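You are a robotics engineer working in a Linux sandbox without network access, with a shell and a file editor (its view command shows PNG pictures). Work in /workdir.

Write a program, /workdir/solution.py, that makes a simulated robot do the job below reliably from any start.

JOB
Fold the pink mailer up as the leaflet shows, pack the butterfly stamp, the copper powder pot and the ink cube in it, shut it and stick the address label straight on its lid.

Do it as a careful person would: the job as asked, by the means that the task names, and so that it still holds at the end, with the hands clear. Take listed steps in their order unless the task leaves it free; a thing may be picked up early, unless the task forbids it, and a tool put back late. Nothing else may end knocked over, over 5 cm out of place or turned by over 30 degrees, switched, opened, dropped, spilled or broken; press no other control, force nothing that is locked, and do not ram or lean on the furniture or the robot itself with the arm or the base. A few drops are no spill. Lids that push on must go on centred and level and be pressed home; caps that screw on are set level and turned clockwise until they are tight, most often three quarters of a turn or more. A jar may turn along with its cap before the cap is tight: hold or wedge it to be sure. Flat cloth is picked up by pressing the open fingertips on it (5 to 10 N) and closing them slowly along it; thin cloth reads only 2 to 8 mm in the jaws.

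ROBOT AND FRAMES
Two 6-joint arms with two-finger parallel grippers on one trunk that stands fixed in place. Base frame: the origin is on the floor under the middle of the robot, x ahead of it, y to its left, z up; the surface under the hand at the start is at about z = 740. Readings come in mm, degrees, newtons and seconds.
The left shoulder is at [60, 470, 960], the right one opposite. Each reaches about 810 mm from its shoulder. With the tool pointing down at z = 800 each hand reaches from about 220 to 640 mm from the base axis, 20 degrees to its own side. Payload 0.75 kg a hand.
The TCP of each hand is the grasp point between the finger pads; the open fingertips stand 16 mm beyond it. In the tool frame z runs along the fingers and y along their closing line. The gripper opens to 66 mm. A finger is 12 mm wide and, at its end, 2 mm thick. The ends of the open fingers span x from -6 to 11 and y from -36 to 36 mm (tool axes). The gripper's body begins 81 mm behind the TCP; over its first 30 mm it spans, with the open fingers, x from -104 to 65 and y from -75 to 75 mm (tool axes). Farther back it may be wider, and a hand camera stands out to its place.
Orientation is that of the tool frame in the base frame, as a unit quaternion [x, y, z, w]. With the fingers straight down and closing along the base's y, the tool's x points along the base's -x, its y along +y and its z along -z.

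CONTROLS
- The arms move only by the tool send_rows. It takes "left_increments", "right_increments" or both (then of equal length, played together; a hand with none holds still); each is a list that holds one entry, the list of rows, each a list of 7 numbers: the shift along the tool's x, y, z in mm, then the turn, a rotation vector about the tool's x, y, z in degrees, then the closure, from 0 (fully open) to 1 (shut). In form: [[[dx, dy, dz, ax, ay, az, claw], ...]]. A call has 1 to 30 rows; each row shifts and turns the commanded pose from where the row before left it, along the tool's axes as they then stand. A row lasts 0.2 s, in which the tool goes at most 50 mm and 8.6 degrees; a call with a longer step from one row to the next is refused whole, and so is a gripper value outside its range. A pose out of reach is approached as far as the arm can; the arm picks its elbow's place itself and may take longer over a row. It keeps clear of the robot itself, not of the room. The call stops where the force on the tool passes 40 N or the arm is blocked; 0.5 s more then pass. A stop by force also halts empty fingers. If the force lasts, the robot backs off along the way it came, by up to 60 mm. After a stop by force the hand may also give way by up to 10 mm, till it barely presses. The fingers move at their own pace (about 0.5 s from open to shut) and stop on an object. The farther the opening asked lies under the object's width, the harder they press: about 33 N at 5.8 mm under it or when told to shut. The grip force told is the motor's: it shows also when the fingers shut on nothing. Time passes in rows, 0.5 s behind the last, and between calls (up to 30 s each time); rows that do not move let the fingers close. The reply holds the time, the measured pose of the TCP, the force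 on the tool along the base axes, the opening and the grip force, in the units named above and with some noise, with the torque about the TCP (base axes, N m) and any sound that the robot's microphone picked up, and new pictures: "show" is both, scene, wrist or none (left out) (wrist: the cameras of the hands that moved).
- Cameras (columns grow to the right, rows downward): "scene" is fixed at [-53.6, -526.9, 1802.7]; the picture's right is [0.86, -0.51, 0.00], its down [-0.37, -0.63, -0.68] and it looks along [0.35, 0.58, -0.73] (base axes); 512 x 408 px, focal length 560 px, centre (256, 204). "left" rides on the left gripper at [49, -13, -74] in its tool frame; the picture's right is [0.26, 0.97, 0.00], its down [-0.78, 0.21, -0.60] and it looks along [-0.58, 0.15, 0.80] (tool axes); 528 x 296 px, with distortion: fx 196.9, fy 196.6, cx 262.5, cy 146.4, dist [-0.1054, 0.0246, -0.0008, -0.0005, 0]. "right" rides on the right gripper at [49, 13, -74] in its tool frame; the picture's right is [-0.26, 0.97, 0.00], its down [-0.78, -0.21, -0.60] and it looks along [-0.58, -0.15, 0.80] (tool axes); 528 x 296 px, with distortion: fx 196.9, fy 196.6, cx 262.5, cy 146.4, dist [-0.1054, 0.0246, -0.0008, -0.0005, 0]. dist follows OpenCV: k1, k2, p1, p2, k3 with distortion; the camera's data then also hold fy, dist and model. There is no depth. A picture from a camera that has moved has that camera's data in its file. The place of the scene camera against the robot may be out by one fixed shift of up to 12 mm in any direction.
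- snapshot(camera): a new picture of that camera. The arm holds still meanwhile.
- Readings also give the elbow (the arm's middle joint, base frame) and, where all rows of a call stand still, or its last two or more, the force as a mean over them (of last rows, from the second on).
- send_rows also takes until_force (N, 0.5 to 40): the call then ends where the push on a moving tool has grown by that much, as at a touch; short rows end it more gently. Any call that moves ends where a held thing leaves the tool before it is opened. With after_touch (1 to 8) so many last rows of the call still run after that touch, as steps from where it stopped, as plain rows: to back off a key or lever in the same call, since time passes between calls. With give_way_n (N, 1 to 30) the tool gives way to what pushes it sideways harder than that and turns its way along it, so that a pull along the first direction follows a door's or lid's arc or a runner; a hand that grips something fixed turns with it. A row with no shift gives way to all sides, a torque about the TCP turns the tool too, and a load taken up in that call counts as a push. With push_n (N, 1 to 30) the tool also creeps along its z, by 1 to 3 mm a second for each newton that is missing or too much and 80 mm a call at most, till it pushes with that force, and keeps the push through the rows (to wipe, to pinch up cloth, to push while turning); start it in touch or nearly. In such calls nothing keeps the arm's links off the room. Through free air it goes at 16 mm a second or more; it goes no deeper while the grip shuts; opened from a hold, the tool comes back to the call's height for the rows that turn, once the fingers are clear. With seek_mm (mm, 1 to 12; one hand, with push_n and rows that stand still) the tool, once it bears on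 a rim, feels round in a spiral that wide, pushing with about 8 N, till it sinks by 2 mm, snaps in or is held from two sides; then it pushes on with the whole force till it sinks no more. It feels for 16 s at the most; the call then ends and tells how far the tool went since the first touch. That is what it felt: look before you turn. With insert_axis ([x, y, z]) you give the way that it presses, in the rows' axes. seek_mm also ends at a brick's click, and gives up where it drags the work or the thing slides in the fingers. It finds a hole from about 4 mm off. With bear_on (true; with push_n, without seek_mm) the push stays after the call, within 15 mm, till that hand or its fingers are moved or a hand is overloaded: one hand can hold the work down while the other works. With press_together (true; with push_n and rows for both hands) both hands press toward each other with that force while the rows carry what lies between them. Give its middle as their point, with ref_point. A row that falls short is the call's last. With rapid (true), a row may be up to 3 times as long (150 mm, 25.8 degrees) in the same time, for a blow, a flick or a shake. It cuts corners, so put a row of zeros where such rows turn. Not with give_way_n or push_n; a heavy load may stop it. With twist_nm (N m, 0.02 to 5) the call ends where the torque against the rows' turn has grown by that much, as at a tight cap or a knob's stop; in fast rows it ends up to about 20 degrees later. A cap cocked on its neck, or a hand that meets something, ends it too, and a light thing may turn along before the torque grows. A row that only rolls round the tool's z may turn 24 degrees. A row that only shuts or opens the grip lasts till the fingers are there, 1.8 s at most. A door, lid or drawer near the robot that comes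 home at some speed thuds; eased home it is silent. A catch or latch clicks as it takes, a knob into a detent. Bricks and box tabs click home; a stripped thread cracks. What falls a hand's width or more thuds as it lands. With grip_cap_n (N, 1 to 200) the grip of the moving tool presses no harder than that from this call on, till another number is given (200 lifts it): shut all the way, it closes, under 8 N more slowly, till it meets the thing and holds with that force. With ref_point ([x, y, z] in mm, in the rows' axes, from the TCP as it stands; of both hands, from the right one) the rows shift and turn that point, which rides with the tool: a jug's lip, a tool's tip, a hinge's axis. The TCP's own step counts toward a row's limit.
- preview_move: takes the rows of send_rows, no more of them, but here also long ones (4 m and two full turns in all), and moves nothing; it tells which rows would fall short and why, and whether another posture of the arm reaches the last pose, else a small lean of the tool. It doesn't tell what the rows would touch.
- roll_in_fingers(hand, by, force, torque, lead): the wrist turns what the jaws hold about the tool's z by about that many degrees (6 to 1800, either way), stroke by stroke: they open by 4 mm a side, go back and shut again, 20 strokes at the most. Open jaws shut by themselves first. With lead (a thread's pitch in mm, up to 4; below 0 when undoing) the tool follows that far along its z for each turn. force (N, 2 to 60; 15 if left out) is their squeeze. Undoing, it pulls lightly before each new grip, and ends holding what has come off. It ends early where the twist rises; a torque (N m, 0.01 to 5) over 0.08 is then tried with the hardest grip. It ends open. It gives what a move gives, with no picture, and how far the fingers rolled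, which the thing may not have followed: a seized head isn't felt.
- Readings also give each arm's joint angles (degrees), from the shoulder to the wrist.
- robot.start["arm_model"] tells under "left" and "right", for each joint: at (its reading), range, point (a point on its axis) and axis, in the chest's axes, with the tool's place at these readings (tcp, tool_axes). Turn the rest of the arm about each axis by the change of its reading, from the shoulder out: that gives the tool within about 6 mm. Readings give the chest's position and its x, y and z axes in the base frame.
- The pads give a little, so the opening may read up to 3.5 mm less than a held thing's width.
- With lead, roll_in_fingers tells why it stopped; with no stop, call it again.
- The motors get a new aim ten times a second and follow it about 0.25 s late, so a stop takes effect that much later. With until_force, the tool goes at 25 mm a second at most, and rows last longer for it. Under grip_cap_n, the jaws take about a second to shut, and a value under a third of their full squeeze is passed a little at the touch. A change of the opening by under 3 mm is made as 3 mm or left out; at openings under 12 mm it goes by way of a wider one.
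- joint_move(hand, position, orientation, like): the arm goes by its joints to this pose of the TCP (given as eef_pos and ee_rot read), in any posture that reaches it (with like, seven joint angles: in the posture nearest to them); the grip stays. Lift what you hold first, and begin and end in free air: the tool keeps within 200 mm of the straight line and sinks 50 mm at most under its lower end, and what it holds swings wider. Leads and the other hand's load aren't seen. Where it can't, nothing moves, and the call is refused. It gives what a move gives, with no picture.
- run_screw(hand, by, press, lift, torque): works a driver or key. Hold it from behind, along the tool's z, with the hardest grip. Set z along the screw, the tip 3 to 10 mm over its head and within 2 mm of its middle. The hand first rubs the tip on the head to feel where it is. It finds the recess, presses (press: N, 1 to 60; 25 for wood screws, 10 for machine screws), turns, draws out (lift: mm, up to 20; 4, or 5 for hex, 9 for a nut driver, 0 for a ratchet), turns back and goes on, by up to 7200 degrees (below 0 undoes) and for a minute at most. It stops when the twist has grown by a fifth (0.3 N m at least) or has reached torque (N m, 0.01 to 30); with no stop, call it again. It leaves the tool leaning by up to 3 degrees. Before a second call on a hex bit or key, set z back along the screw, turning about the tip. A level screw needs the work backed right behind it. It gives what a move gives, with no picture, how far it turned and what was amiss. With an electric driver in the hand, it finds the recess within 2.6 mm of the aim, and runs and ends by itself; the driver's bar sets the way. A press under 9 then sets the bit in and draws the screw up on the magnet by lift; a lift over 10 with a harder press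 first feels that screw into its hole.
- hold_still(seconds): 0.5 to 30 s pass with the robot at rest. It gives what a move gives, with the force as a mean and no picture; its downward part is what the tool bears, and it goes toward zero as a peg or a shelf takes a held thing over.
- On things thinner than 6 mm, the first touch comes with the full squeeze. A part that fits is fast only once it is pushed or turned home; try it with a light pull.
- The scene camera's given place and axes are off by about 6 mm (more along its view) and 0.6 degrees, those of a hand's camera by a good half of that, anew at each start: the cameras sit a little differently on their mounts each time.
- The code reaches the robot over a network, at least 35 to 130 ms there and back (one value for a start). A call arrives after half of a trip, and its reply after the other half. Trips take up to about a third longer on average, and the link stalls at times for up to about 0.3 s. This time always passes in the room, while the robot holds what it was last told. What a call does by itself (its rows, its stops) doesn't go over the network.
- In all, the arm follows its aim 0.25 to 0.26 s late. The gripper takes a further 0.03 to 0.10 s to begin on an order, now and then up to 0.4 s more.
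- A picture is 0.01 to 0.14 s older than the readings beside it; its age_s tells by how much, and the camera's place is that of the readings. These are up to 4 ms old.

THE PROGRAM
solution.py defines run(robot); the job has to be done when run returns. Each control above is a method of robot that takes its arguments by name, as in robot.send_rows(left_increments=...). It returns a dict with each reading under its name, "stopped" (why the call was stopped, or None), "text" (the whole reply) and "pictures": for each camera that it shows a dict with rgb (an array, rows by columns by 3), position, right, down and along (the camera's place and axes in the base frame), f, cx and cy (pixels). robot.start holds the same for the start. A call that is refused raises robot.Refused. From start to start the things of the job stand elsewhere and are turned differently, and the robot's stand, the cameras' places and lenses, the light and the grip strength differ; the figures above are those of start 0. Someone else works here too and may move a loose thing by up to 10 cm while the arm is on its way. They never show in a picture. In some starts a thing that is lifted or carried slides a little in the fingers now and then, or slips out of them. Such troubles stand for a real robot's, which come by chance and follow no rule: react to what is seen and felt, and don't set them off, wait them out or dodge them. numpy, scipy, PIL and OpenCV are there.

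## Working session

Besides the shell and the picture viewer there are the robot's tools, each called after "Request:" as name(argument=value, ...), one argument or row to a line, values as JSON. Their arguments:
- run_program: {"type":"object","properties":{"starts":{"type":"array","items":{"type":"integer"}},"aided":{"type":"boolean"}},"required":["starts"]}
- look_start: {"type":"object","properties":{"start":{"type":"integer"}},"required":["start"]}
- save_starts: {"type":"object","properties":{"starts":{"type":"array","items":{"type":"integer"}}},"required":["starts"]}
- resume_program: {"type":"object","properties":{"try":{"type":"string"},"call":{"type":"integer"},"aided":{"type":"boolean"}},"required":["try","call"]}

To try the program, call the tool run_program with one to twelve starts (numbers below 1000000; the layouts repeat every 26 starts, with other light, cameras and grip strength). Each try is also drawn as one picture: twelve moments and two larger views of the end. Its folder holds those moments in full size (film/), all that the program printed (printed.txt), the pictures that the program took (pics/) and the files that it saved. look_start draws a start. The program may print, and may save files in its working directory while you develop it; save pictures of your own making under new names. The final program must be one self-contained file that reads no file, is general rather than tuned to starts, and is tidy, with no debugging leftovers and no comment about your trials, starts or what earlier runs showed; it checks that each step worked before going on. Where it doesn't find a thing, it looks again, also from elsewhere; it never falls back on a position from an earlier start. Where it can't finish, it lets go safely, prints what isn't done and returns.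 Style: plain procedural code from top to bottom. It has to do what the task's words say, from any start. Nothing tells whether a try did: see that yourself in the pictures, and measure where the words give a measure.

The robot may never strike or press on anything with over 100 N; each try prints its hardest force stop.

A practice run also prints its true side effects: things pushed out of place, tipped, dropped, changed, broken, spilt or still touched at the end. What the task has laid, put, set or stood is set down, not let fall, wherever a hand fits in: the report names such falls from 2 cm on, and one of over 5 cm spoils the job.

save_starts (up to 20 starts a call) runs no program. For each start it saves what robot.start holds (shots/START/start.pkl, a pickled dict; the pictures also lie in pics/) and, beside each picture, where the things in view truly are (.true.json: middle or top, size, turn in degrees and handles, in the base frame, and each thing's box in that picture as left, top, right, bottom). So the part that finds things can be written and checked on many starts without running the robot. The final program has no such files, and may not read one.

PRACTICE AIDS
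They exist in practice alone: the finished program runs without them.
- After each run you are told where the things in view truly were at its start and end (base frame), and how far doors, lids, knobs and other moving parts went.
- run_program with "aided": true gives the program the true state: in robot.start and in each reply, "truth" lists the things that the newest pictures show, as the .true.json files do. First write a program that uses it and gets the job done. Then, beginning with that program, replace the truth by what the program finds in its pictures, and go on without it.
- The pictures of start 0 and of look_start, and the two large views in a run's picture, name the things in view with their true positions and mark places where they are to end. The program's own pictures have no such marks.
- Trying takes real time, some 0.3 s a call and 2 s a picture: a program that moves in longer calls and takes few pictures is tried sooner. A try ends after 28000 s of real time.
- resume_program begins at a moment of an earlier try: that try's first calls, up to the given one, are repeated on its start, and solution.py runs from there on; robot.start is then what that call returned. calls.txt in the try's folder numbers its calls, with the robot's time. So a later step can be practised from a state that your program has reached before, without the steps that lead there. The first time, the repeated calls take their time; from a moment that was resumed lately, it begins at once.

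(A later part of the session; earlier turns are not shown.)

```bash
cd /workdir && ls && cat b.sh && cat dev/lib.py
```

```text
b.sh
dev
pics
runs
shots
solution.py
start0
tmp
#!/bin/bash
# b.sh exp start [checkpoint] : build and check on the mock
cd /workdir; cat dev/lib.py dev/dbg.py dev/$1.py > solution.py
python3 dev/mock.py ${2:-5} solution.py $V 2>&1 | tail -${T:-4}
if [ -n "$3" ]; then echo "CK = '$(base64 -w0 $3)'" >> solution.py; python3 -c "import pickle,sys; d=pickle.load(open('$3','rb')); print('resume at call', d['n'])"; fi
import re

import numpy as np
import cv2
from scipy.spatial import cKDTree
from scipy.spatial.transform import Rotation

HANDS = ('left', 'right')
SIDE = {'left': -1, 'right': 1}
JOINTS = [0, 1, 3, 4, 5, 6]
TABLE = 740.0
CARD = 2.8
TIP = np.array([4.0, 0.0, 16.0])
UP = np.array([0.0, 0.0, 1.0])
S = {}


def rotv(v):
    a = float(np.sqrt(v[0] * v[0] + v[1] * v[1] + v[2] * v[2]))
    if a < 1e-12:
        return np.eye(3)
    x, y, z = v[0] / a, v[1] / a, v[2] / a
    c, s = np.cos(a), np.sin(a)
    k = 1 - c
    return np.array([[c + x * x * k, x * y * k - z * s, x * z * k + y * s],
                     [x * y * k + z * s, c + y * y * k, y * z * k - x * s],
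                     [x * z * k - y * s, y * z * k + x * s, c + z * z * k]])


def logr(R):
    return Rotation.from_matrix(R).as_rotvec()


def Rx(a):
    return rotv([np.radians(a), 0, 0])


def Ry(a):
    return rotv([0, np.radians(a), 0])


def Rz(a):
    return rotv([0, 0, np.radians(a)])


def unit(v):
    v = np.asarray(v, float)
    return v / np.linalg.norm(v)


def square(M):
    U, _, V = np.linalg.svd(np.asarray(M, float))
    return U @ V


def fk(arm, q, full=False):
    R, t, P, A = np.eye(3), np.zeros(3), [], []
    for i in range(6):
        p, a = R @ arm['point'][i] + t, R @ arm['axis'][i]
        P.append(p)
        A.append(a)
        Q = rotv(a * (q[i] - arm['at'][i]))
        R, t = Q @ R, Q @ (t - p) + p
    p, R = R @ arm['tcp'] + t, R @ arm['axes']
    return (p, R, np.array(P), np.array(A)) if full else (p, R)


def ik(arm, p, R, q):
    q = np.array(q, float)
    for _ in range(60):
        p0, R0, P, A = fk(arm, q, True)
        e = np.r_[p - p0, 200 * logr(R @ R0.T)]
        if np.linalg.norm(e) < 0.03:
            break
        J = np.vstack([np.cross(A, p0 - P).T, 200 * A.T])
        d = np.linalg.solve(J.T @ J + 10 * np.eye(6), J.T @ e)
        q = np.clip(q + d * min(1, 0.3 / np.abs(d).max()), arm['range'][:, 0], arm['range'][:, 1])
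    return q, np.linalg.norm(e)


def friction(arm, q):
    p, _, P, _ = fk(arm, q, True)
    reach = np.linalg.norm((P[4] - P[1])[:2]) + 0.3 * np.linalg.norm((p - P[1])[:2])
    return np.radians([0.19, 0.0015 * reach - 0.02, 0.43, 0.14, 0.24, 0.21])


def take(reply):
    S['reply'] = reply
    for h in HANDS:
        arm = S[h]
        p, R = np.array(reply[h + '_eef_pos']), Rotation.from_quat(reply[h + '_ee_rot']).as_matrix()
        arm['read'] = (p, R)
        arm['q'] = ik(arm, p, R, np.radians(np.array(reply[h + '_joint angles'])[JOINTS]))[0]
        arm['width'] = reply[h + '_gripper_width']
    return reply


def setup(robot):
    S.clear()
    S['robot'], S['fold'] = robot, {}
    start = robot.start
    chest = np.array([0, 0, 960.0])
    for h in HANDS:
        m = start['arm_model'][h]
        axis = np.array(m['axis'])[JOINTS]
        S[h] = dict(at=np.radians(np.array(m['at'])[JOINTS]), range=np.radians(np.array(m['range'])[JOINTS]),
                    point=np.array(m['point'])[JOINTS] + chest, axis=axis / np.linalg.norm(axis, axis=1)[:, None],
                    tcp=np.array(m['tcp']) + chest, axes=square(np.array(m['tool_axes']).T),
                    zero=np.zeros(6), mount=np.zeros(6), bias=np.zeros(6), way=np.zeros(6), claw=0.0, name=h)
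    take(start)
    for h in HANDS:
        arm = S[h]
        arm['cmd'], arm['aim'] = arm['read'], arm['q'].copy()
        arm['claw'] = float(np.clip(1 - arm['width'] / 66, 0, 1))


def where(h, point=TIP):
    p, R = fk(S[h], S[h]['q'] + S[h]['zero'])
    return p + R @ point, R


def aimed(h, point=TIP):
    p, R = fk(S[h], S[h]['aim'] + S[h]['zero'])
    return p + R @ point, R


def hand_axes(az, tilt, roll=0.0):
    """Tool leaning `tilt` from plumb, tip toward azimuth `az`; roll 0 has the camera below the fingers."""
    return Rz(az) @ Ry(-tilt) @ np.diag([-1.0, 1, -1]) @ Rz(roll)


def sample(h, poses, point, step, turn):
    """Joint path through the poses, one entry a row."""
    arm = S[h]
    p0, R0 = aimed(h, point)
    ps, Rs, ts = [p0], [R0], [0.0]
    for p, R in poses:
        ts.append(ts[-1] + max(np.linalg.norm(p - ps[-1]) / step,
                               np.degrees(np.linalg.norm(logr(Rs[-1].T @ R))) / turn, 1e-6))
        ps.append(np.asarray(p, float))
        Rs.append(R)
    n = int(np.ceil(ts[-1]))
    marks = list(np.linspace(0, ts[-1], n + 1)[1:])
    if n > 2 and step > 8:
        marks[-1:] = [marks[-1] - 0.45, marks[-1] - 0.15, marks[-1] - 0.04, marks[-1]]
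    q, path = arm['aim'] + arm['zero'], []
    for t in marks:
        i = int(np.clip(np.searchsorted(ts, t), 1, len(ts) - 1))
        f = (t - ts[i - 1]) / (ts[i] - ts[i - 1])
        R = Rs[i - 1] @ rotv(f * logr(Rs[i - 1].T @ Rs[i]))
        q, miss = ik(arm, ps[i - 1] + f * (ps[i] - ps[i - 1]) - R @ point, R, q)
        if miss > 1 or q[2] < np.radians(20):
            raise Failed('the %s hand cannot reach %s %s' % (h, np.round(ps[i]), np.degrees(q).round()))
        path.append(q - arm['zero'])
    return path


class Failed(Exception):
    pass


def goals_for(h, path, claws):
    """Commanded poses along a joint path, with each joint's friction fed forward."""
    arm = S[h]
    goals = []
    for k, q in enumerate(path):
        arm['way'] = np.clip(arm['way'] + np.degrees(q - arm['aim']) / 0.05, -1, 1)
        lead = arm['bias'] + arm['way'] * friction(arm, q)
        if k == 0:
            goals.append(fk(arm, arm['aim'] + lead) + (arm['claw'] if len(path) > 1 else claws[0],))
        goals.append(fk(arm, q + lead) + (claws[k],))
        arm['aim'] = q
    arm['claw'] = claws[-1]
    return goals


def rows_to(h, p, R, claw):
    """Rows that take the commanded pose to a goal."""
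    p0, R0 = S[h]['cmd']
    rv = logr(R0.T @ R)
    n = int(max(1, np.ceil(np.linalg.norm(p - p0) / 49), np.ceil(np.degrees(np.linalg.norm(rv)) / 8.5)))
    S[h]['cmd'] = (p, R)
    return [[float(x) for x in np.r_[(R0 @ rotv(rv * i / n)).T @ (p - p0) / n, np.degrees(rv) / n, claw]] for i in range(n)]


def play(paths, claws=None, show='none', learn=True, carrying=False, **options):
    """Send joint paths of one or both hands, stretched to the same length."""
    n = max(len(p) for p in paths.values())
    goals, before = {}, {}
    for h, path in paths.items():
        full = np.array([S[h]['aim']] + list(path))
        t = np.linspace(0, len(path), n + 1)[1:]
        path = np.stack([np.interp(t, np.arange(len(full)), full[:, j]) for j in range(6)], 1)
        claw = (claws or {}).get(h)
        before[h] = S[h]['q'].copy()
        goals[h] = goals_for(h, path, list(np.broadcast_to(S[h]['claw'] if claw is None else claw, n)))
    k = 0
    while k <= n:
        rows, index = {h: [] for h in paths}, []
        while k <= n and len(index) < 27:
            group = {h: rows_to(h, *goals[h][k]) for h in paths}
            m = max(len(g) for g in group.values())
            for h, g in group.items():
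                rows[h] += g + [[0.0] * 6 + g[-1][6:]] * (m - len(g))
            index += [k] * m
            k += 1
        reply = take(S['robot'].send_rows(show=show if k > n else 'none', **options,
                                          **{h + '_increments': [r] for h, r in rows.items()}))
        if reply['stopped']:
            print('STOP', reply['stopped'])
            for h in paths:
                S[h]['cmd'] = S[h]['read']
            row = re.search(r'row (\d+)', reply['stopped'])
            if carrying or not row or 'left the tool' not in reply['stopped']:
                for h in paths:
                    S[h]['aim'], S[h]['way'] = S[h]['q'].copy(), np.zeros(6)
                raise Failed(reply['stopped'])
            k = index[int(row.group(1)) - 1]
        extra = [x for x in reply['text'].split('\n') if x.split(':')[0] not in reply and 'allow a turn' not in x]
        if extra and 'picture' not in extra[0]:
            print('TEXT', str(extra)[:300])
    if learn:
        for h in paths:
            arm = S[h]
            sliding = (np.abs(arm['way']) > 0.99) & ((arm['q'] - before[h]) * arm['way'] > np.radians(0.1))
            error = arm['aim'] - arm['q']
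            arm['bias'] += np.where(sliding, 0.8 * error, 0)
            arm['aim'] = np.where(sliding, arm['aim'] - 0.8 * error, arm['aim'])
    return reply


def move(h, poses, step=30.0, turn=7.0, claw=None, point=TIP, **options):
    if isinstance(poses, tuple):
        poses = [poses]
    return play({h: sample(h, poses, point, step, turn)}, {h: claw}, **options)


def posture(h, p, R, point=TIP, roll=None):
    """Joint angles for a pose, elbow up and wrist bent down, with the wrist's roll nearest to `roll`."""
    arm = S[h]
    d = p - 216 * R[:, 2] - arm['point'][1]
    seed = np.array([SIDE[h] * np.arctan2(d[1], d[0]), 0.4, 1.6, 0, 1.0, 0])
    seed[5] = np.dot(logr(fk(arm, seed)[1].T @ R), [0, 0, 1]) * np.dot(fk(arm, seed, True)[3][5], fk(arm, seed)[1][:, 2])
    free = dict(arm, range=arm['range'] * [[1], [1], [1], [1], [1], [3]])
    q, miss = ik(free, p - R @ point, R, seed)
    q[5] = (q[5] + np.pi) % (2 * np.pi) - np.pi
    if miss > 1 or q[2] < np.radians(20) or abs(q[5]) > np.radians(171):
        raise Failed('the %s hand cannot reach %s %s' % (h, np.round(p), np.degrees(q)))
    return q - arm['zero']


def swing(h, p, R, point=TIP):
    """Joint path to a pose that keeps the tip on the straight line but turns the wrist by its joints."""
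    arm = S[h]
    q0, q1 = arm['aim'] + arm['zero'], posture(h, p, R, point) + arm['zero']
    p0 = aimed(h, point)[0]
    n = int(np.ceil(max(np.linalg.norm(p - p0) / 35, np.degrees(np.abs(q1 - q0).max()) / 7, 1)))
    path = []
    for t in np.r_[np.arange(1, n), n - 0.45, n - 0.15, n - 0.04, n] / n:
        q = q0 + t * (q1 - q0)
        Q = fk(arm, q)[1]
        q2, miss = ik(arm, p0 + t * (p - p0) - Q @ point, Q, q)
        path.append((q2 if miss < 1 and np.abs(q2 - q).max() < 0.5 else q) - arm['zero'])
    return path


def travel(h, p, R, claw=None, point=TIP, **options):
    return play({h: swing(h, p, R, point)}, {h: claw}, **options)


def settle(h, p, R, tolerance=0.8, point=TIP, tries=4):
    """Bring the tool's point onto p in free air."""
    for _ in range(tries):
        if np.linalg.norm(where(h, point)[0] - p) < tolerance:
            break
        arm = S[h]
        error = arm['aim'] - arm['q']
        arm['bias'] += 0.5 * error
        arm['aim'] = arm['aim'] - 0.5 * error
        move(h, (p, R), 4, 2, point=point)
    return where(h, point)[0] - p


def grip(h, claw, **options):
    S[h]['claw'] = claw
    return take(S['robot'].send_rows(**{h + '_increments': [[[0.0] * 6 + [float(claw)]] * 2]}, **options))


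# ---------------------------------------------------------------- vision
HALF = [(0, 252.7), (54, 252.7), (62.2, 249.6), (68, 244.6), (71.6, 238.2), (73.1, 231), (73.2, 205.9), (78.2, 205.9),
        (78.2, 198.9), (121.8, 183.7), (121.8, 150.1), (113.9, 136.4), (105.7, 124.9), (97.5, 116.4), (88, 109.7),
        (79, 106.7), (79, 105.3), (86, 105.3), (86, 103.3), (108.5, 101.5), (133.2, 87.2), (133.2, 58.6), (129.6, 54.4),
        (130, 53.2), (142.9, 53.2), (142.9, 49.5), (200.3, 46.2), (200.3, 9.2), (203.1, 7.2)]
HALF += [(x, -y) for x, y in HALF[:16:-1]] + [(11, -105.3), (9.5, -99.6), (5.5, -95.6), (0, -94.1)]


def edge_points(poly, step):
    P, N = [], []
    for a, b in zip(poly, poly[1:]):
        L = np.linalg.norm(b - a)
        n = max(1, int(L / step))
        P += [a + (b - a) * (i + 0.5) / n for i in range(n)]
        N += [[(a - b)[1] / L, (b - a)[0] / L]] * n
    return np.array(P), np.array(N)


BLANK = np.array(HALF + [(-x, y) for x, y in HALF[-2::-1]], float)
RIM, RIM_NORMAL = edge_points(BLANK, 0.5)
RIM_TREE = cKDTree(RIM)


def cam_pose(pic):
    return np.array(pic['position'], float), square(np.array([pic['right'], pic['down'], pic['along']]).T)


def project(pic, q):
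    z = np.maximum(q[..., 2], 1e-3)
    x, y = q[..., 0] / z, q[..., 1] / z
    if 'dist' in pic:
        k1, k2, p1, p2, _ = pic['dist']
        r2 = np.minimum(x * x + y * y, 6)
        k = 1 + k1 * r2 + k2 * r2 * r2
        x, y = x * k + 2 * p1 * x * y + p2 * (r2 + 2 * x * x), y * k + p1 * (r2 + 2 * y * y) + 2 * p2 * x * y
    return np.stack([pic['f'] * x + pic['cx'], pic.get('fy', pic['f']) * y + pic['cy']], -1)


def rays(pic, uv):
    uv = np.asarray(uv, float).reshape(-1, 2)
    x = xd = (uv[:, 0] - pic['cx']) / pic['f']
    y = yd = (uv[:, 1] - pic['cy']) / pic.get('fy', pic['f'])
    if 'dist' in pic:
        k1, k2, p1, p2, _ = pic['dist']
        for _ in range(20):
            r2 = x * x + y * y
            k = 1 + k1 * r2 + k2 * r2 * r2
            x, y = (xd - 2 * p1 * x * y - p2 * (r2 + 2 * x * x)) / k, (yd - p1 * (r2 + 2 * y * y) - 2 * p2 * x * y) / k
    return np.stack([x, y, np.ones_like(x)], -1)


def dark_mask(rgb):
    v = cv2.GaussianBlur(rgb.max(-1).astype(np.float32), (0, 0), 0.7)
    return cv2.morphologyEx((v < 0.42 * np.percentile(v, 85)).astype(np.uint8), cv2.MORPH_OPEN, np.ones((5, 5)))


def pink_mask(rgb):
    L = np.log(cv2.GaussianBlur(rgb.astype(np.float32), (0, 0), 0.7) + 6)
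    k = L[..., 2] + 0.6 * L[..., 0] - 1.6 * L[..., 1]
    v = rgb.max(-1)
    lit = v > 0.42 * np.percentile(v, 85)
    level = np.median(k[lit & (k > np.percentile(k[lit], 97) - 0.15)])
    return cv2.morphologyEx(((k > level - 0.2) & lit).astype(np.uint8), cv2.MORPH_OPEN, np.ones((3, 3)))


def pink_edge(rgb):
    f = rgb.astype(np.float32)
    lin = f[..., 2] + 0.45 * f[..., 0] - 1.45 * f[..., 1]
    m = pink_mask(rgb)
    dark = cv2.dilate(dark_mask(rgb), np.ones((9, 9)))
    core = cv2.erode(m, np.ones((5, 5))).astype(np.float32)
    near = cv2.dilate(m, np.ones((7, 7))) > 0
    rest = (~near & (dark == 0)).astype(np.float32)
    level = sum(cv2.GaussianBlur(lin * w, (0, 0), 4) / (cv2.GaussianBlur(w, (0, 0), 4) + 1e-6) for w in (core, rest)) / 2
    a = np.where(core > 0, 5, np.where(near, cv2.GaussianBlur(lin, (0, 0), 0.6) - level, -5)).astype(np.float32)
    big = (cv2.resize(a, None, fx=4, fy=4, interpolation=cv2.INTER_LINEAR) > 0).astype(np.uint8)
    lines = [c[:, 0] for c in cv2.findContours(big, cv2.RETR_EXTERNAL, cv2.CHAIN_APPROX_NONE)[0] if cv2.contourArea(c) > 1000]
    if not lines:
        return np.zeros((0, 2))
    uv = (np.vstack(lines)[::8] + 0.5) / 4
    i = uv.astype(int)
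    H, W = m.shape
    return uv[(dark[i[:, 1], i[:, 0]] == 0) & (uv[:, 0] > 3) & (uv[:, 0] < W - 3) & (uv[:, 1] > 3) & (uv[:, 1] < H - 3)]


def view(h):
    """The newest picture of a hand's camera with the arm's readings."""
    pic = dict(S['reply']['pictures'][h])
    c, C = cam_pose(pic)
    p, R = S[h]['read']
    pic.update(hand=h, q=S[h]['q'].copy(), seat=(R.T @ (c - p), R.T @ C), width=S[h]['width'])
    return pic


def camera(pic, zero=None, mount=None):
    arm = S[pic['hand']]
    zero = arm['zero'] if zero is None else zero
    mount = arm['mount'] if mount is None else mount
    p, R = fk(arm, pic['q'] + zero)
    return p + R @ (pic['seat'][0] + mount[:3]), R @ rotv(mount[3:]) @ pic['seat'][1]


def on_blank(pic, c, C, place):
    D = pic['rays'] @ C.T
    t = (TABLE + CARD - c[2]) / np.minimum(D[:, 2], -1e-2)
    P = (c + D * t[:, None] - [place[0], place[1], 0]) @ Rz(place[2])
    return P[:, :2], t * np.linalg.norm(pic['rays'], axis=1) / pic['f']


def fit_camera(pic, place):
    """Pose of the camera from the outline of the flat blank, and its information matrix."""
    c, C = camera(pic)
    x = np.zeros(6)
    W = np.diag([15.0 ** -2] * 3 + [0.08 ** -2] * 3)
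    steps = np.diag([1e-2] * 3 + [1e-4] * 3)
    for scale in (14, 12, 10, 8, 6, 4, 3, 2, 2, 1.5, 1, 1, 1, 1):
        P, px = on_blank(pic, c + x[:3], rotv(x[3:]) @ C, place)
        d, j = RIM_TREE.query(P)
        r = ((P - RIM[j]) * RIM_NORMAL[j]).sum(1) / px
        J = np.stack([((on_blank(pic, c + (x + e)[:3], rotv((x + e)[3:]) @ C, place)[0] - P) * RIM_NORMAL[j]).sum(1) / px / e.max()
                      for e in steps], 1)
        w = 1 / (1 + (d / px / scale) ** 2) ** 2 / scale ** 2 / 2
        H = J.T @ (J * w[:, None])
        x -= np.linalg.solve(H + W, J.T @ (w * r) + W @ x)
    return c + x[:3], rotv(x[3:]) @ C, H, int(np.sum(d / px < 1))


def calibrate(pics, place):
    """Joint zeros, camera mounts and the blank's place from pictures of the flat blank."""
    from scipy.optimize import least_squares
    seen = []
    for pic in pics:
        pic['rays'] = rays(pic, pink_edge(pic['rgb']))
        c, C, H, count = fit_camera(pic, place)
        noise = np.linalg.inv(H + 1e-6 * np.eye(6)) + np.diag([0.6 ** 2] * 3 + [0.003 ** 2] * 3)
        if count > 80:
            seen.append((pic, c, C, np.linalg.cholesky(np.linalg.inv(noise)).T))
    origin = np.array([place[0], place[1], 0])
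    spread = np.r_[np.tile(np.r_[np.radians([1, 0.6, 0.6, 2.5, 2.5, 2.5]), [4] * 3, np.radians([0.3] * 3)], 2), 30, 30, 5]

    def misfit(x):
        x = x * spread
        out = []
        for pic, c, C, L in seen:
            k = 12 * HANDS.index(pic['hand'])
            c1, C1 = camera(pic, x[k:k + 6], x[k + 6:k + 12])
            Y = Rz(x[26])
            out.append(L @ np.r_[c1 - (Y @ (c - origin) + origin + [x[24], x[25], 0]), logr(C1 @ (Y @ C).T)])
        for k, h in enumerate(HANDS):
            if 'finger' in S[h]:
                out.append((x[12 * k + 6:12 * k + 9] - S[h]['finger']) / 0.5)
        return np.r_[np.concatenate(out), x / spread]

    fit = least_squares(misfit, np.zeros(27), loss='soft_l1', f_scale=2.0, diff_step=None)
    x = fit.x * spread
    for k, h in enumerate(HANDS):
        S[h]['zero'], S[h]['mount'] = x[12 * k:12 * k + 6], x[12 * k + 6:12 * k + 12]
        print(h, np.degrees(S[h]['zero']).round(2), S[h]['mount'][:3].round(1), np.degrees(S[h]['mount'][3:]).round(2))
    print('calibrated on', len(seen), 'of', len(pics), 'chi', np.sqrt(2 * fit.cost / len(fit.fun)).round(2))
    return np.array(place) + x[24:]


def at(u, v, z=0.0):
    place = S['place']
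    return np.array([place[0], place[1], TABLE]) + Rz(place[2]) @ [u, v, z]


def lean(az, tilt, roll=0.0):
    """Hand axes with the azimuth counted from the box's u."""
    return hand_axes(S['place'][2] + az, tilt, roll)


def stretch(h, tip, R):
    """How far the wrist lies from the shoulder."""
    return np.linalg.norm(tip - 216 * R[:, 2] - S[h]['point'][1])


def park(h):
    travel(h, np.array([300, -SIDE[h] * 400, 950.0]), hand_axes(SIDE[h] * 20, 0))


def survey(place):
    pics = []
    for h in HANDS:
        park(h)
    o = np.array([place[0], place[1], TABLE]) + Rz(place[2]) @ [0, 60, 0]
    for h in HANDS:
        s = SIDE[h]
        for back, height, az, tilt, roll in ((120, 130, 45, 20, 45), (60, 150, 55, 15, 0), (110, 100, 70, 35, -60),
                                             (40, 120, 55, 30, -130), (20, 130, 50, 35, 60), (60, 130, 55, 25, 110)):
            d = unit((o - S[h]['point'][1]) * [1, 1, 0])
            base = np.degrees(np.arctan2(d[1], d[0]))
            p = o - back * d + height * UP
            while stretch(h, p, hand_axes(base + s * (az - 55), tilt)) > 560:
                p, tilt = p - 4 * d, tilt + 1
            travel(h, p, hand_axes(base + s * (az - 55), tilt, s * roll), claw=0, show='wrist')
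            pics.append(view(h))
        park(h)
    return pics


def press(h, depth):
    """Bear down with the tips by commanding `depth` below where they rest."""
    p, R = where(h)
    inward = unit((S[h]['point'][1] - p) * [1, 1, 0])
    return move(h, (p - depth * UP + 0.45 * depth * inward, R), 3, learn=False)


def hold(h, u, v, R, z=8.0, depth=9.0):
    travel(h, at(u, v, 70), R, claw=1)
    move(h, (at(u, v, z + 6), R), 10)
    settle(h, at(u, v, z + 6), R)
    move(h, (at(u, v, z - 4), R), 3, learn=False)
    press(h, depth)


def toe(R, width=66.0):
    """The inner edge of the lower fingertip, in the tool's frame."""
    return TIP - [0, np.sign(R[2, 1]) * width / 2, 0]


def hand_balls(h, width):
    """The hand as balls (x, y, z, radius) in the tool's frame."""
    w, c = width / 2, 13 * SIDE[h]
    fingers = [(x, k * (w + y), z, r) for k in (-1, 1) for x, y, z, r in ((3, 7, -10, 10), (2, 11, -38, 16), (0, 10, -65, 20))]
    return np.array(fingers + [(0, -54, -102, 23), (0, 54, -102, 23), (0, -25, -104, 28), (0, 25, -104, 28), (-78, 0, -112, 30),
                               (-45, 0, -135, 25), (50, c, -80, 16), (30, c, -100, 14), (0, 0, -140, 38), (0, 0, -190, 36)], float)


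def make_panels():
    """Each panel: its parent, a point on its crease, the direction it lies in, and its outline on the flat blank."""
    def both(half):
        return half + [(-u, v) for u, v in half[::-1]]
    ear = [(84.8, 53.4), (129.6, 54.4), (133.2, 58.6), (133.2, 87.2), (108.5, 101.5), (84.8, 103.3)]
    panels = {
        'base': (None, (0, 0), (0, 1), both([(88.2, -51.5), (88.2, 51.5)])),
        'front': ('base', (0, -51.5), (0, -1), both([(84.8, -51.5), (86, -105.3), (11, -105.3), (9.5, -99.6), (5.5, -95.6), (1, -94.1)])),
        'back': ('base', (0, 51.5), (0, 1), both([(84.8, 51.5), (86, 105.0)])),
        'lid': ('back', (0, 104.6), (0, 1), both([(78.6, 104.6), (78.2, 205.4)])),
        'tuck': ('lid', (0, 204.7), (0, 1), both([(73.2, 204.7), (73.1, 231), (71.6, 238.2), (68, 244.6), (62.2, 249.6), (54, 252.7)]))}
    for h, s in SIDE.items():
        for name, parent, crease, outline in (
                ('front ear', 'front', 84.8, [(u, -v) for u, v in ear]),
                ('back ear', 'back', 84.8, ear),
                ('outer', 'base', 88.2, [(88.2, -53.2), (142.2, -53.2), (142.2, 53.2), (88.2, 53.2)]),
                ('top', h + ' outer', 141.25, [(141.25, -49.5), (148.1, -49.2), (148.1, 49.2), (141.25, 49.5)]),
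                ('inner', h + ' top', 148.1, [(148.1, -49.2), (200.3, -46.2), (200.3, -9.2), (203.1, -7.2), (203.1, 7.2),
                                              (200.3, 9.2), (200.3, 46.2), (148.1, 49.2)]),
                ('wing', 'lid', 76.8, [(76.8, 106.3), (88, 109.7), (97.5, 116.4), (105.7, 124.9), (113.9, 136.4), (121.8, 150.1),
                                       (121.8, 183.7), (76.8, 199.4)])):
            panels[h + ' ' + name] = (parent, (s * crease, 0), (s, 0), [(s * u, v) for u, v in outline])
    return panels


PANELS = make_panels()


def panel_frames(fold, place):
    """For each panel the turn and shift that take its flat (u, v, 0) to the base frame."""
    frames = {}
    for name, (parent, crease, out, _) in PANELS.items():
        if parent is None:
            frames[name] = Rz(place[2]), np.array([place[0], place[1], TABLE + CARD / 2])
        else:
            R, t = frames[parent]
            Q = rotv(np.radians(fold.get(name, 0.0)) * np.array([out[1], -out[0], 0]))
            c = np.array([crease[0], crease[1], 0])
            frames[name] = R @ Q, t + R @ (c - Q @ c)
    return frames
```

```bash
cd /workdir && cat dev/dbg.py && cat dev/e10.py && cat dev/mock.py
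```

```text
import pickle
np.set_printoptions(precision=1, suppress=True, linewidth=200)
SHORT = {'left': 'L', 'right': 'R', 'outer wall': 'out', 'wall top': 'top', 'inner wall': 'in', 'front ear': 'fe', 'back ear': 'be', 'lid wing': 'wing', 'front wall': 'F', 'back wall': 'B', 'tuck flap': 'tuck', 'pink mailer ': '', ' ': ''}
LOG = []
def truth(name):
    for t in S['reply'].get('truth', []):
        if t['name'] == name:
            return t
def state(tag='', cam='scene', only=None):
    if cam:
        r = S['robot'].snapshot(camera=cam)
        S['reply'] = dict(S['reply'], truth=r.get('truth', []), pictures=r['pictures'])
    out = []
    for t in S['reply'].get('truth', []):
        n = t['name']
        for a, b in SHORT.items():
            n = n.replace(a, b)
        if 'now' in t and (abs(t['now']) > 0.6):
            out.append('%s=%.0f' % (n, t['now']))
        if t['name'] == 'pink mailer':
            out.insert(0, '%s y%s t%s' % (t['centre'], t['yaw'], t['tilt']))
    print('[%.0fs]' % S['reply']['t'], tag, ' '.join(out))
def local(h, point=TIP):
    return ((where(h, point)[0] - at(0, 0, 0)) @ Rz(S['place'][2])).round(1)
def save_cal(name):
    pickle.dump({h: {k: S[h][k] for k in ('zero', 'mount')} for h in HANDS} | {'place': S['place']}, open(name, 'wb'))
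    print({h: {k: S[h][k].round(5).tolist() for k in ('zero', 'mount')} for h in HANDS}, S['place'].round(2).tolist())
CAL = {389: {'left': {'zero': [-0.01353, -0.00932, 0.00402, 0.04841, -0.00209, -0.02829], 'mount': [6.9189, -3.01195, -3.08763, -0.00144, 6e-05, 0.00052]}, 'right': {'zero': [-0.00177, -0.00575, 0.00486, 0.00031, -0.00243, 0.01581], 'mount': [1.26348, 1.0121, 1.87184, -0.00334, -0.00418, 0.00018]}, 'place': [389.46, 14.67, -89.67]}}
def known():
    c = CAL[int(truth('pink mailer')['centre'][0])]
    for h in HANDS:
        S[h].update({k: np.array(v) for k, v in c[h].items()})
    S['place'] = np.array(c['place'])

CK = None
class Counter:
    def __init__(s, robot, n=0):
        s.robot, s.n, s.start, s.Refused = robot, n, robot.start, robot.Refused
    def __getattr__(s, k):
        f = getattr(s.robot, k)
        def g(*a, **kw):
            s.n += 1
            return f(*a, **kw)
        return g
def staged(robot, stages, upto=None):
    first = 0
    if CK:
        import base64
        d = pickle.loads(base64.b64decode(CK))
        S.clear(); S.update(d['S']); first = [f.__name__ for f in stages].index(d['name']) + 1
        S['robot'] = Counter(robot, d['n'])
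    else:
        setup(Counter(robot))
    for f in stages[first:]:
        f()
        keep = {k: v for k, v in S.items() if k != 'robot'}
        keep['reply'] = {k: v for k, v in S['reply'].items() if k not in ('pictures',)}
        pickle.dump(dict(S=keep, name=f.__name__, n=S['robot'].n), open('ck_%s.pkl' % f.__name__, 'wb'))
        print('== %s done, call %d' % (f.__name__, S['robot'].n))
        if f.__name__ == upto:
            break
def look(tag, *cams):
    seen = {}
    for cam in cams or ('scene',):
        r = S['robot'].snapshot(camera=cam)
        seen.update({t['name']: t for t in r.get('truth', [])})
    S['reply'] = dict(S['reply'], truth=list(seen.values()))
    if tag is not None:
        state(tag, None)

def place_truth():
    t = truth('pink mailer')
    yaws = [t['yaw']]
    for n, k in (('right outer wall', 90), ('left outer wall', -90), ('front wall', 180)):
        w = truth('pink mailer ' + n)
        if w:
            a = np.degrees(np.arctan2(w['axis'][1], w['axis'][0])) + k
            yaws.append(t['yaw'] + (a - t['yaw'] + 90) % 180 - 90)
    if 'MOCK' not in globals():
        S['place'] = np.array([t['centre'][0] + 0.6, t['centre'][1] - 2.0, np.mean(yaws)])
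def heading(az):
    return np.array([np.cos(np.radians(az)), np.sin(np.radians(az)), 0])

def arc(hinge, az, angle, radius, ahead=0.0):
    """Point on a flap's arc; az is the direction in which it folds over."""
    a = np.radians(angle)
    return at(*(np.array([hinge[0], hinge[1], radius * np.sin(a)]) + (ahead - radius * np.cos(a)) * heading(az)))

def rise(h, z=120.0, **k):
    p, R = aimed(h)
    move(h, (np.array([p[0], p[1], max(p[2], TABLE + z)]), R), 15, **k)

def pin(h, u, v, R, claw=1, depth=9):
    travel(h, at(u, v, 120), R, claw=claw)
    move(h, (at(u, v, 12), R), 15)
    settle(h, at(u, v, 12), R, 1.5, tries=2)
    move(h, (at(u, v, 2), R), 3, learn=False)
    press(h, depth)

def steer(h, keys, step=6.0, **options):
    """Lead the lower fingertip through (place, axes, opening) keys."""
    arm = S[h]
    poses = [(p - R @ (toe(R, w) - TIP), R) for p, R, w in keys]
    path, claws, start, claw = [], [], arm['aim'], arm['claw']
    for pose, (_, _, w) in zip(poses, keys):
        leg = sample(h, [pose], TIP, min(step, 8), 5)
        path += leg
        claws += list(np.linspace(claw, 1 - w / 66, len(leg) + 1)[1:])
        arm['aim'], claw = leg[-1], 1 - w / 66
    arm['aim'] = start
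    return play({h: path}, {h: np.clip(claws, 0, 1)}, **options)

def fold_over(h, hinge, az, length, roll, shift=0.0, tilt=25, second=None):
    R = lean(az, 8, roll)
    T = toe(R)
    p = arc(hinge, az, 0, length + 9)
    travel(h, p + 110 * UP, R, claw=0, point=T)
    move(h, (p + 8 * UP, R), 15, point=T); settle(h, p + 8 * UP, R, 1.5, point=T, tries=2)
    move(h, [(p - 3 * UP, R), (arc(hinge, az, 0, length, 12) - 2 * UP, R)], 2, learn=False, point=T)
    print(' touch', local(h, T))
    move(h, [(arc(hinge, az, a, length, 12), R) for a in range(5, 56, 5)], 3, learn=False, point=T)
    move(h, [(arc(hinge, az, 50, length + 14), R), (arc(hinge, az, 25, length + 12), R), (arc(hinge, az, 6, length + 7), R)], 5, learn=False, point=T)
    if second:
        hinge = second
        move(h, (arc(hinge, az, 6, length + 7), R), 8, learn=False, point=T)
    r = length - 14
    keys = [(arc(hinge, az, a, length, 4) - min(14, length * np.sin(np.radians(a)) - 6) * UP, R, 66 - 36 * (a - 25) / 65) for a in np.linspace(25, 90, 9)]
    keys += [(arc(hinge, az, a, r, shift) + 2 * UP, lean(az, 8 + (tilt - 8) * (a - 90) / 90, roll), 30) for a in np.linspace(105, 180, 8)]
    steer(h, keys, learn=False)
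    print(' over', local(h, toe(R, 30)))
    steer(h, [(arc(hinge, az, a, r + (180 - a) / 4, shift), lean(az, tilt, roll), 30) for a in np.linspace(165, 90, 6)], 8, learn=False)
    rise(h)

def s_known():
    known(); park('left'); park('right')

def flaps(h):
    s = SIDE[h]
    az = 90 + 90 * s
    pin(HANDS[s < 0], -s * 42, 30, lean(az + 180 + 10 * s, 20, -90 * s)); look('pinned'); place_truth()
    fold_over(h, (s * 84.8, 72), az, 48.4, 90 * s); S['fold'][h + ' back ear'] = 91; look('back ear', h)
    fold_over(h, (s * 148.1, 24), az, 52.2, 90 * s, 3, 15); S['fold'].update({h + ' inner': 84, h + ' top': 10}); look('side', 'scene', h)

def s_right():
    flaps('right')

def s_left():
    rise('left'); travel('left', at(-200, 0, 150), lean(0, 10, -90))
    flaps('left')


def pitched(R, angle):
    """Hand axes turned about the box's u, tip toward the lid."""
    return rotv(np.radians(angle) * heading(S['place'][2])) @ R

def ear_pose(h, wall, offset):
    """Tip and axes of a hand that has a back ear, its tilt being the wall's angle less `offset`."""
    a = np.radians(wall)
    return at(SIDE[h] * 84.8, 51.5 + 26 * np.cos(a) - 20 * np.sin(a), 1.4 + 26 * np.sin(a) + 20 * np.cos(a)), pitched(lean(90, 0, S.get('ear roll', 0)), wall - offset)

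def take_ear(h, wall, offset):
    p, R = ear_pose(h, wall, offset)
    travel(h, p + 90 * UP, R, claw=0.5)
    move(h, (p, R), 15); settle(h, p, R, 1.5, tries=2)
    grip(h, 1); print(' width', S[h]['width'], S['reply']['stopped'])

def turn_ear(h, a0, a1, offset):
    move(h, [ear_pose(h, a, offset) for a in np.linspace(a0, a1, 6)[1:]], 4, 4, learn=False)
    S['fold']['back'] = a1

def let_go(h, claw=0.6, back=60):
    grip(h, claw)
    p, R = aimed(h)
    move(h, (p - back * R[:, 2], R), 15)
    rise(h)

def s_raise():
    rise('right'); travel('right', at(120, 10, 130), lean(90, 0, 0))
    take_ear('left', 0, 0); turn_ear('left', 0, 48, 0); look('stroke 1', 'scene', 'left')
    place_truth()
    take_ear('right', 48, 45); let_go('left')
    turn_ear('right', 48, 92, 45); look('stroke 2', 'scene', 'right')
    S['fold']['back'] = 45; turn_ear('right', 92, 45, 45); let_go('right'); look('free', 'scene', 'right'); place_truth()

def drag(h, u, v, az, tilt, roll, place):
    R = lean(az, tilt, roll)
    travel(h, at(u, v, 120), R, claw=0)
    move(h, (at(u, v, 12), R), 15)
    settle(h, at(u, v, 12), R, 1.5, tries=2)
    move(h, (at(u, v, 2), R), 3, learn=False)
    press(h, 10)
    p, R = aimed(h)
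    old, poses = S['place'], []
    for f in np.linspace(0, 1, 9)[1:]:
        new = old + f * (np.array(place) - old)
        Q = Rz(new[2] - old[2])
        poses.append((Q @ (p - [old[0], old[1], 0]) + [new[0], new[1], 0], Q @ R))
    move(h, poses, 5, 2.5, learn=False)
    S['place'] = np.array(place, float)
    rise(h)

def s_shift():
    travel('right', at(200, -20, 160), lean(170, 10, 0))
    drag('left', -5, -5, 55, 22, 0, (390, 0, -90)); look('dragged', 'scene', 'left'); place_truth()

def s_front():
    R = lean(30, 30, -90)
    travel('left', at(-25, 98, 130), R, claw=1); move('left', (at(-25, 98, 55), R), 15); settle('left', at(-25, 98, 55), R, 1.5, tries=2)
    move('left', (at(-25, 100, 28), R), 3); look('rocked %s' % local('left'), 'scene', 'left')
    S['fold']['back'] = 22
    h, hinge, az, length = 'right', (52, -51.5), 90, 53.8
    R = lean(az + 15, 36, -90); T = toe(R)
    R0 = lean(az + 15, 20, -90); travel(h, at(26, -112, 110), R0, claw=1 - 56 / 66, point=toe(R, 56))
    steer(h, [(at(26, -112, 45), R0, 56), (at(26, -112, 8), lean(az + 15, 26, -90), 66), (at(22, -84, 7), R, 66)], 8); look('under', 'scene', h)
    move('left', (at(-25, 98, 60), aimed('left')[1]), 4)
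    S['fold']['back'] = 36
    R = lean(10, 35, -90)
    move('left', [(at(2, 12, 60), R)], 15); move('left', (at(2, 12, 2), R), 3, learn=False); press('left', 27); look('pinned %s %s' % (local('left'), S['reply']['left_wrist_force']), 'scene', h)
    hinge = (16, -51.5)
    keys = [(arc(hinge, az, a, min(42, 34 + a / 8), 0) + 2 * UP, lean(az + 15 + a / 4, max(28, 38 - a / 5), -90), max(10, 66 - a / 2.5)) for a in np.linspace(20, 180, 11)]
    for k in (0, 3, 6, 9):
        steer(h, keys[k:k + 3], learn=False); state('fold %s' % local(h, toe(R, S[h]['width'])), h)
    move(h, [(arc(hinge, az, a, 42 + (180 - a) / 4), keys[-1][1]) for a in np.linspace(165, 90, 6)], 8, learn=False)
    rise(h); S['fold']['front'] = 88; look('front', 'scene', 'right'); place_truth()
    p, R = aimed('left'); move('left', (p + [364 - S['place'][0], -10 - S['place'][1], 0], R), 3, learn=False); look('pulled', 'scene', 'right'); place_truth()

def front_ear(h):
    s = SIDE[h]
    R = lean(90 + 90 * s, 12, 0)
    jaw = TIP + [0, np.sign((R[:, 1] @ Rz(S['place'][2]))[1]) * 33, 0]
    def spot(a, z=28):
        return at(s * (84.8 + 30 * np.cos(np.radians(a))), -51.5 + 30 * np.sin(np.radians(a)), z)
    travel(h, spot(-50, 110), R, claw=0, point=jaw)
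    move(h, (spot(-50), R), 15, point=jaw)
    move(h, [(spot(a), R) for a in range(-40, 141, 15)], 6, point=jaw, learn=False)
    path = sample(h, [(at(s * 58, -50, 28), R)], TIP, 2.5, 5)
    play({h: path}, {h: np.linspace(0, 1, len(path))}, learn=False)
    grip(h, 1); print(' width', S[h]['width']); state(' ear', h)
    S['fold'][h + ' front ear'] = 91
    grip(h, 0.3); rise(h)

def s_hold():
    let_go('left', 1); travel('left', at(-150, -60, 130), lean(0, 12, 0)); S['ear roll'] = 180; take_ear('right', 36, 46); look('taken', 'scene', 'right'); turn_ear('right', 36, 94, 46)
    press('right', 6); look('held', 'scene', 'left'); place_truth()
    front_ear('left'); look('front ear', 'scene', 'left'); place_truth()

def roll(h):
    s = SIDE[h]
    az, hinge, v = 90 + 90 * s, (s * 88.2, -14), -14
    def axes(tilt, pitch=0):
        return pitched(lean(az, tilt, 90 * s), pitch)
    R = axes(30)
    T = toe(R, 55)
    p = arc(hinge, az, 0, 70)
    travel(h, p + 110 * UP, R, claw=1 - 55 / 66, point=T)
    move(h, (p + 8 * UP, R), 15, point=T); settle(h, p + 8 * UP, R, 1.5, point=T, tries=2)
    move(h, [(p - UP, R), (arc(hinge, az, 0, 61, 6), R)], 2, learn=False, point=T)
    print(' touch', local(h, T))
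    move(h, [(arc(hinge, az, a, 61, 6), R) for a in range(5, 46, 5)], 3, learn=False, point=T); state(' lift', h)
    move(h, [(arc(hinge, az, 40, 75), R), (arc(hinge, az, 20, 73), R), (arc(hinge, az, 5, 68), R)], 5, learn=False, point=T); state(' rest', h)
    keys = [(arc(hinge, az, 6, 55), R, 60)]
    keys += [(arc(hinge, az, a, 55 - 8 * min(1, (a - 6) / 50)), axes(30, 22 * a / 96), min(66, 58 + a / 3)) for a in np.linspace(15, 96, 9)]
    steer(h, keys, 5, learn=False); look(' raised', 'scene', h)
    for z, tilt, w in ((48, 34, 35), (42, 20, 30), (33, 12, 23), (26, 5, 15), (22, 0, 10)):
        steer(h, [(at(s * (83 + (48 - z) / 5), v, z), axes(tilt, 22), w)], 3, learn=False); state(' curl', h)
    grip(h, 1); print(' width', S[h]['width'], S['reply'].keys()); look('rolled', 'scene', h)

def s_roll():
    roll('left')

def run(robot):
    staged(robot, [s_known, s_right, s_left, s_raise, s_shift, s_front, s_hold, s_roll], 's_hold')
"""Kinematic stand-in: python3 dev/mock.py START [file]; checks reach and syntax only."""
import sys, pickle, json, copy, numpy as np, runpy, os
from scipy.spatial.transform import Rotation
s=int(sys.argv[1]); f=sys.argv[2] if len(sys.argv)>2 else '/workdir/solution.py'
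start=pickle.load(open(f'/workdir/shots/{s}/start.pkl','rb'))
start['truth']=json.load(open(f'/workdir/shots/{s}/pics/000_scene.true.json'))['things']
G={'__name__':'sol'}; exec(compile(open(f).read(),f,'exec'),G)
os.chdir('/workdir/tmp')
import cv2
GRID={}
for n,(_,_,_,o) in G['PANELS'].items():
    o=np.array(o,np.float32); g=[(u,v,0) for u in np.arange(o[:,0].min(),o[:,0].max(),9) for v in np.arange(o[:,1].min(),o[:,1].max(),9) if cv2.pointPolygonTest(o,(float(u),float(v)),False)>0]
    GRID[n]=np.array(g+[(*p,0) for p in G['edge_points'](np.vstack([o,o[:1]]),6)[0]])
class R:
    Refused=RuntimeError
    def __init__(s): s.start=start; s.r=dict(start,text='t: 0'); s.n=0; s.q={}; s.p={}; s.pics=0
    def send_rows(s,show='none',**k):
        s.n+=1; r=dict(s.r)
        for h in ('left','right'):
            rows=k.get(h+'_increments')
            if not rows: continue
            assert len(rows[0])<=30
            arm=G['S'][h]; p,Rm=s.p.get(h,(np.array(start[h+'_eef_pos']),Rotation.from_quat(start[h+'_ee_rot']).as_matrix()))
            trace=[]
            for w in rows[0]:
                assert np.linalg.norm(w[:3])<=50 and np.linalg.norm(w[3:6])<=8.6 and 0<=w[6]<=1
                p=p+Rm@w[:3]; Rm=Rm@G['rotv'](np.radians(w[3:6])); trace.append((p,Rm))
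            s.p[h]=(p,Rm); q,e=G['ik'](arm,p,Rm,arm['aim']); q=q-arm['way']*G['friction'](arm,q)
            s.check(h,trace,rows[0])
            p,Rm=G['fk'](arm,q); r[h+'_eef_pos']=list(p); r[h+'_ee_rot']=list(Rotation.from_matrix(Rm).as_quat())
            r[h+'_joint angles']=list(np.insert(np.degrees(q),2,0)); r[h+'_gripper_width']=66*(1-rows[0][-1][6]); n=len(rows[0])
        r['t']+=0.2*n+0.5; s.r=r; s.pics+=show!='none'; return r
    def check(s,h,trace,rows):
        S=G['S']; o='left' if h=='right' else 'right'; worst={}
        po,Ro=G['where'](o,np.zeros(3)); Bo=G['hand_balls'](o,S[o]['width']); Po=po+Bo[:,:3]@Ro.T
        frames=G['panel_frames'](S.get('fold',{}),S['place']) if 'place' in S else {}; keep=[1,2]+list(range(4,16))
        lab=[t for t in start['truth'] if t['name']=='address label']
        for (p,Rm),w in zip(trace,rows):
            B=G['hand_balls'](h,66*(1-w[6])); P=p+B[:,:3]@Rm.T
            d={'other':(np.linalg.norm(P[:,None]-Po,axis=2)-B[:,3:]-Bo[:,3]).min(),
               'platform':(np.hypot(np.maximum(P[:,0]-180,0),np.maximum(P[:,2]-833,0))-B[:,3]).min(),
               'table':(P[6:,2]-740-B[6:,3]).min()}
            if lab:
                Q=(P-lab[0]['centre'])@G['Rz'](lab[0]['yaw'])-[0,24,-38]
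                d['feeder']=(np.linalg.norm(np.maximum(np.abs(Q)-[58,69,38],0),axis=1)-B[:,3]).min()
            for n,(Q,t) in frames.items():
                if n!='base': d[n]=(np.linalg.norm((GRID[n]@Q.T+t)[:,None]-P[keep],axis=2)-B[keep,3]).min()+9
            for k,v in d.items(): worst[k]=min(worst.get(k,99),v)
        bad={k:round(v-9*(k in GRID)) for k,v in worst.items() if v<12}
        if bad:
            f=sys._getframe(); names=[]
            while f: names.append(f.f_code.co_name); f=f.f_back
            print('CLOSE',s.n,h,bad,[n for n in names if n not in('check','send_rows','g','play','staged','run','<module>')])
    def snapshot(s,camera): s.pics+=1; return s.r
    def hold_still(s,seconds): return s.r
G['MOCK']=True
G['calibrate']=lambda pics,place:np.array(place,float)
if len(sys.argv)<=3: G['print']=lambda *a,**k:None
rb=R()
try: G['run'](rb)
finally: print('calls',rb.n,'pics',rb.pics,'t',round(rb.r['t']))
```

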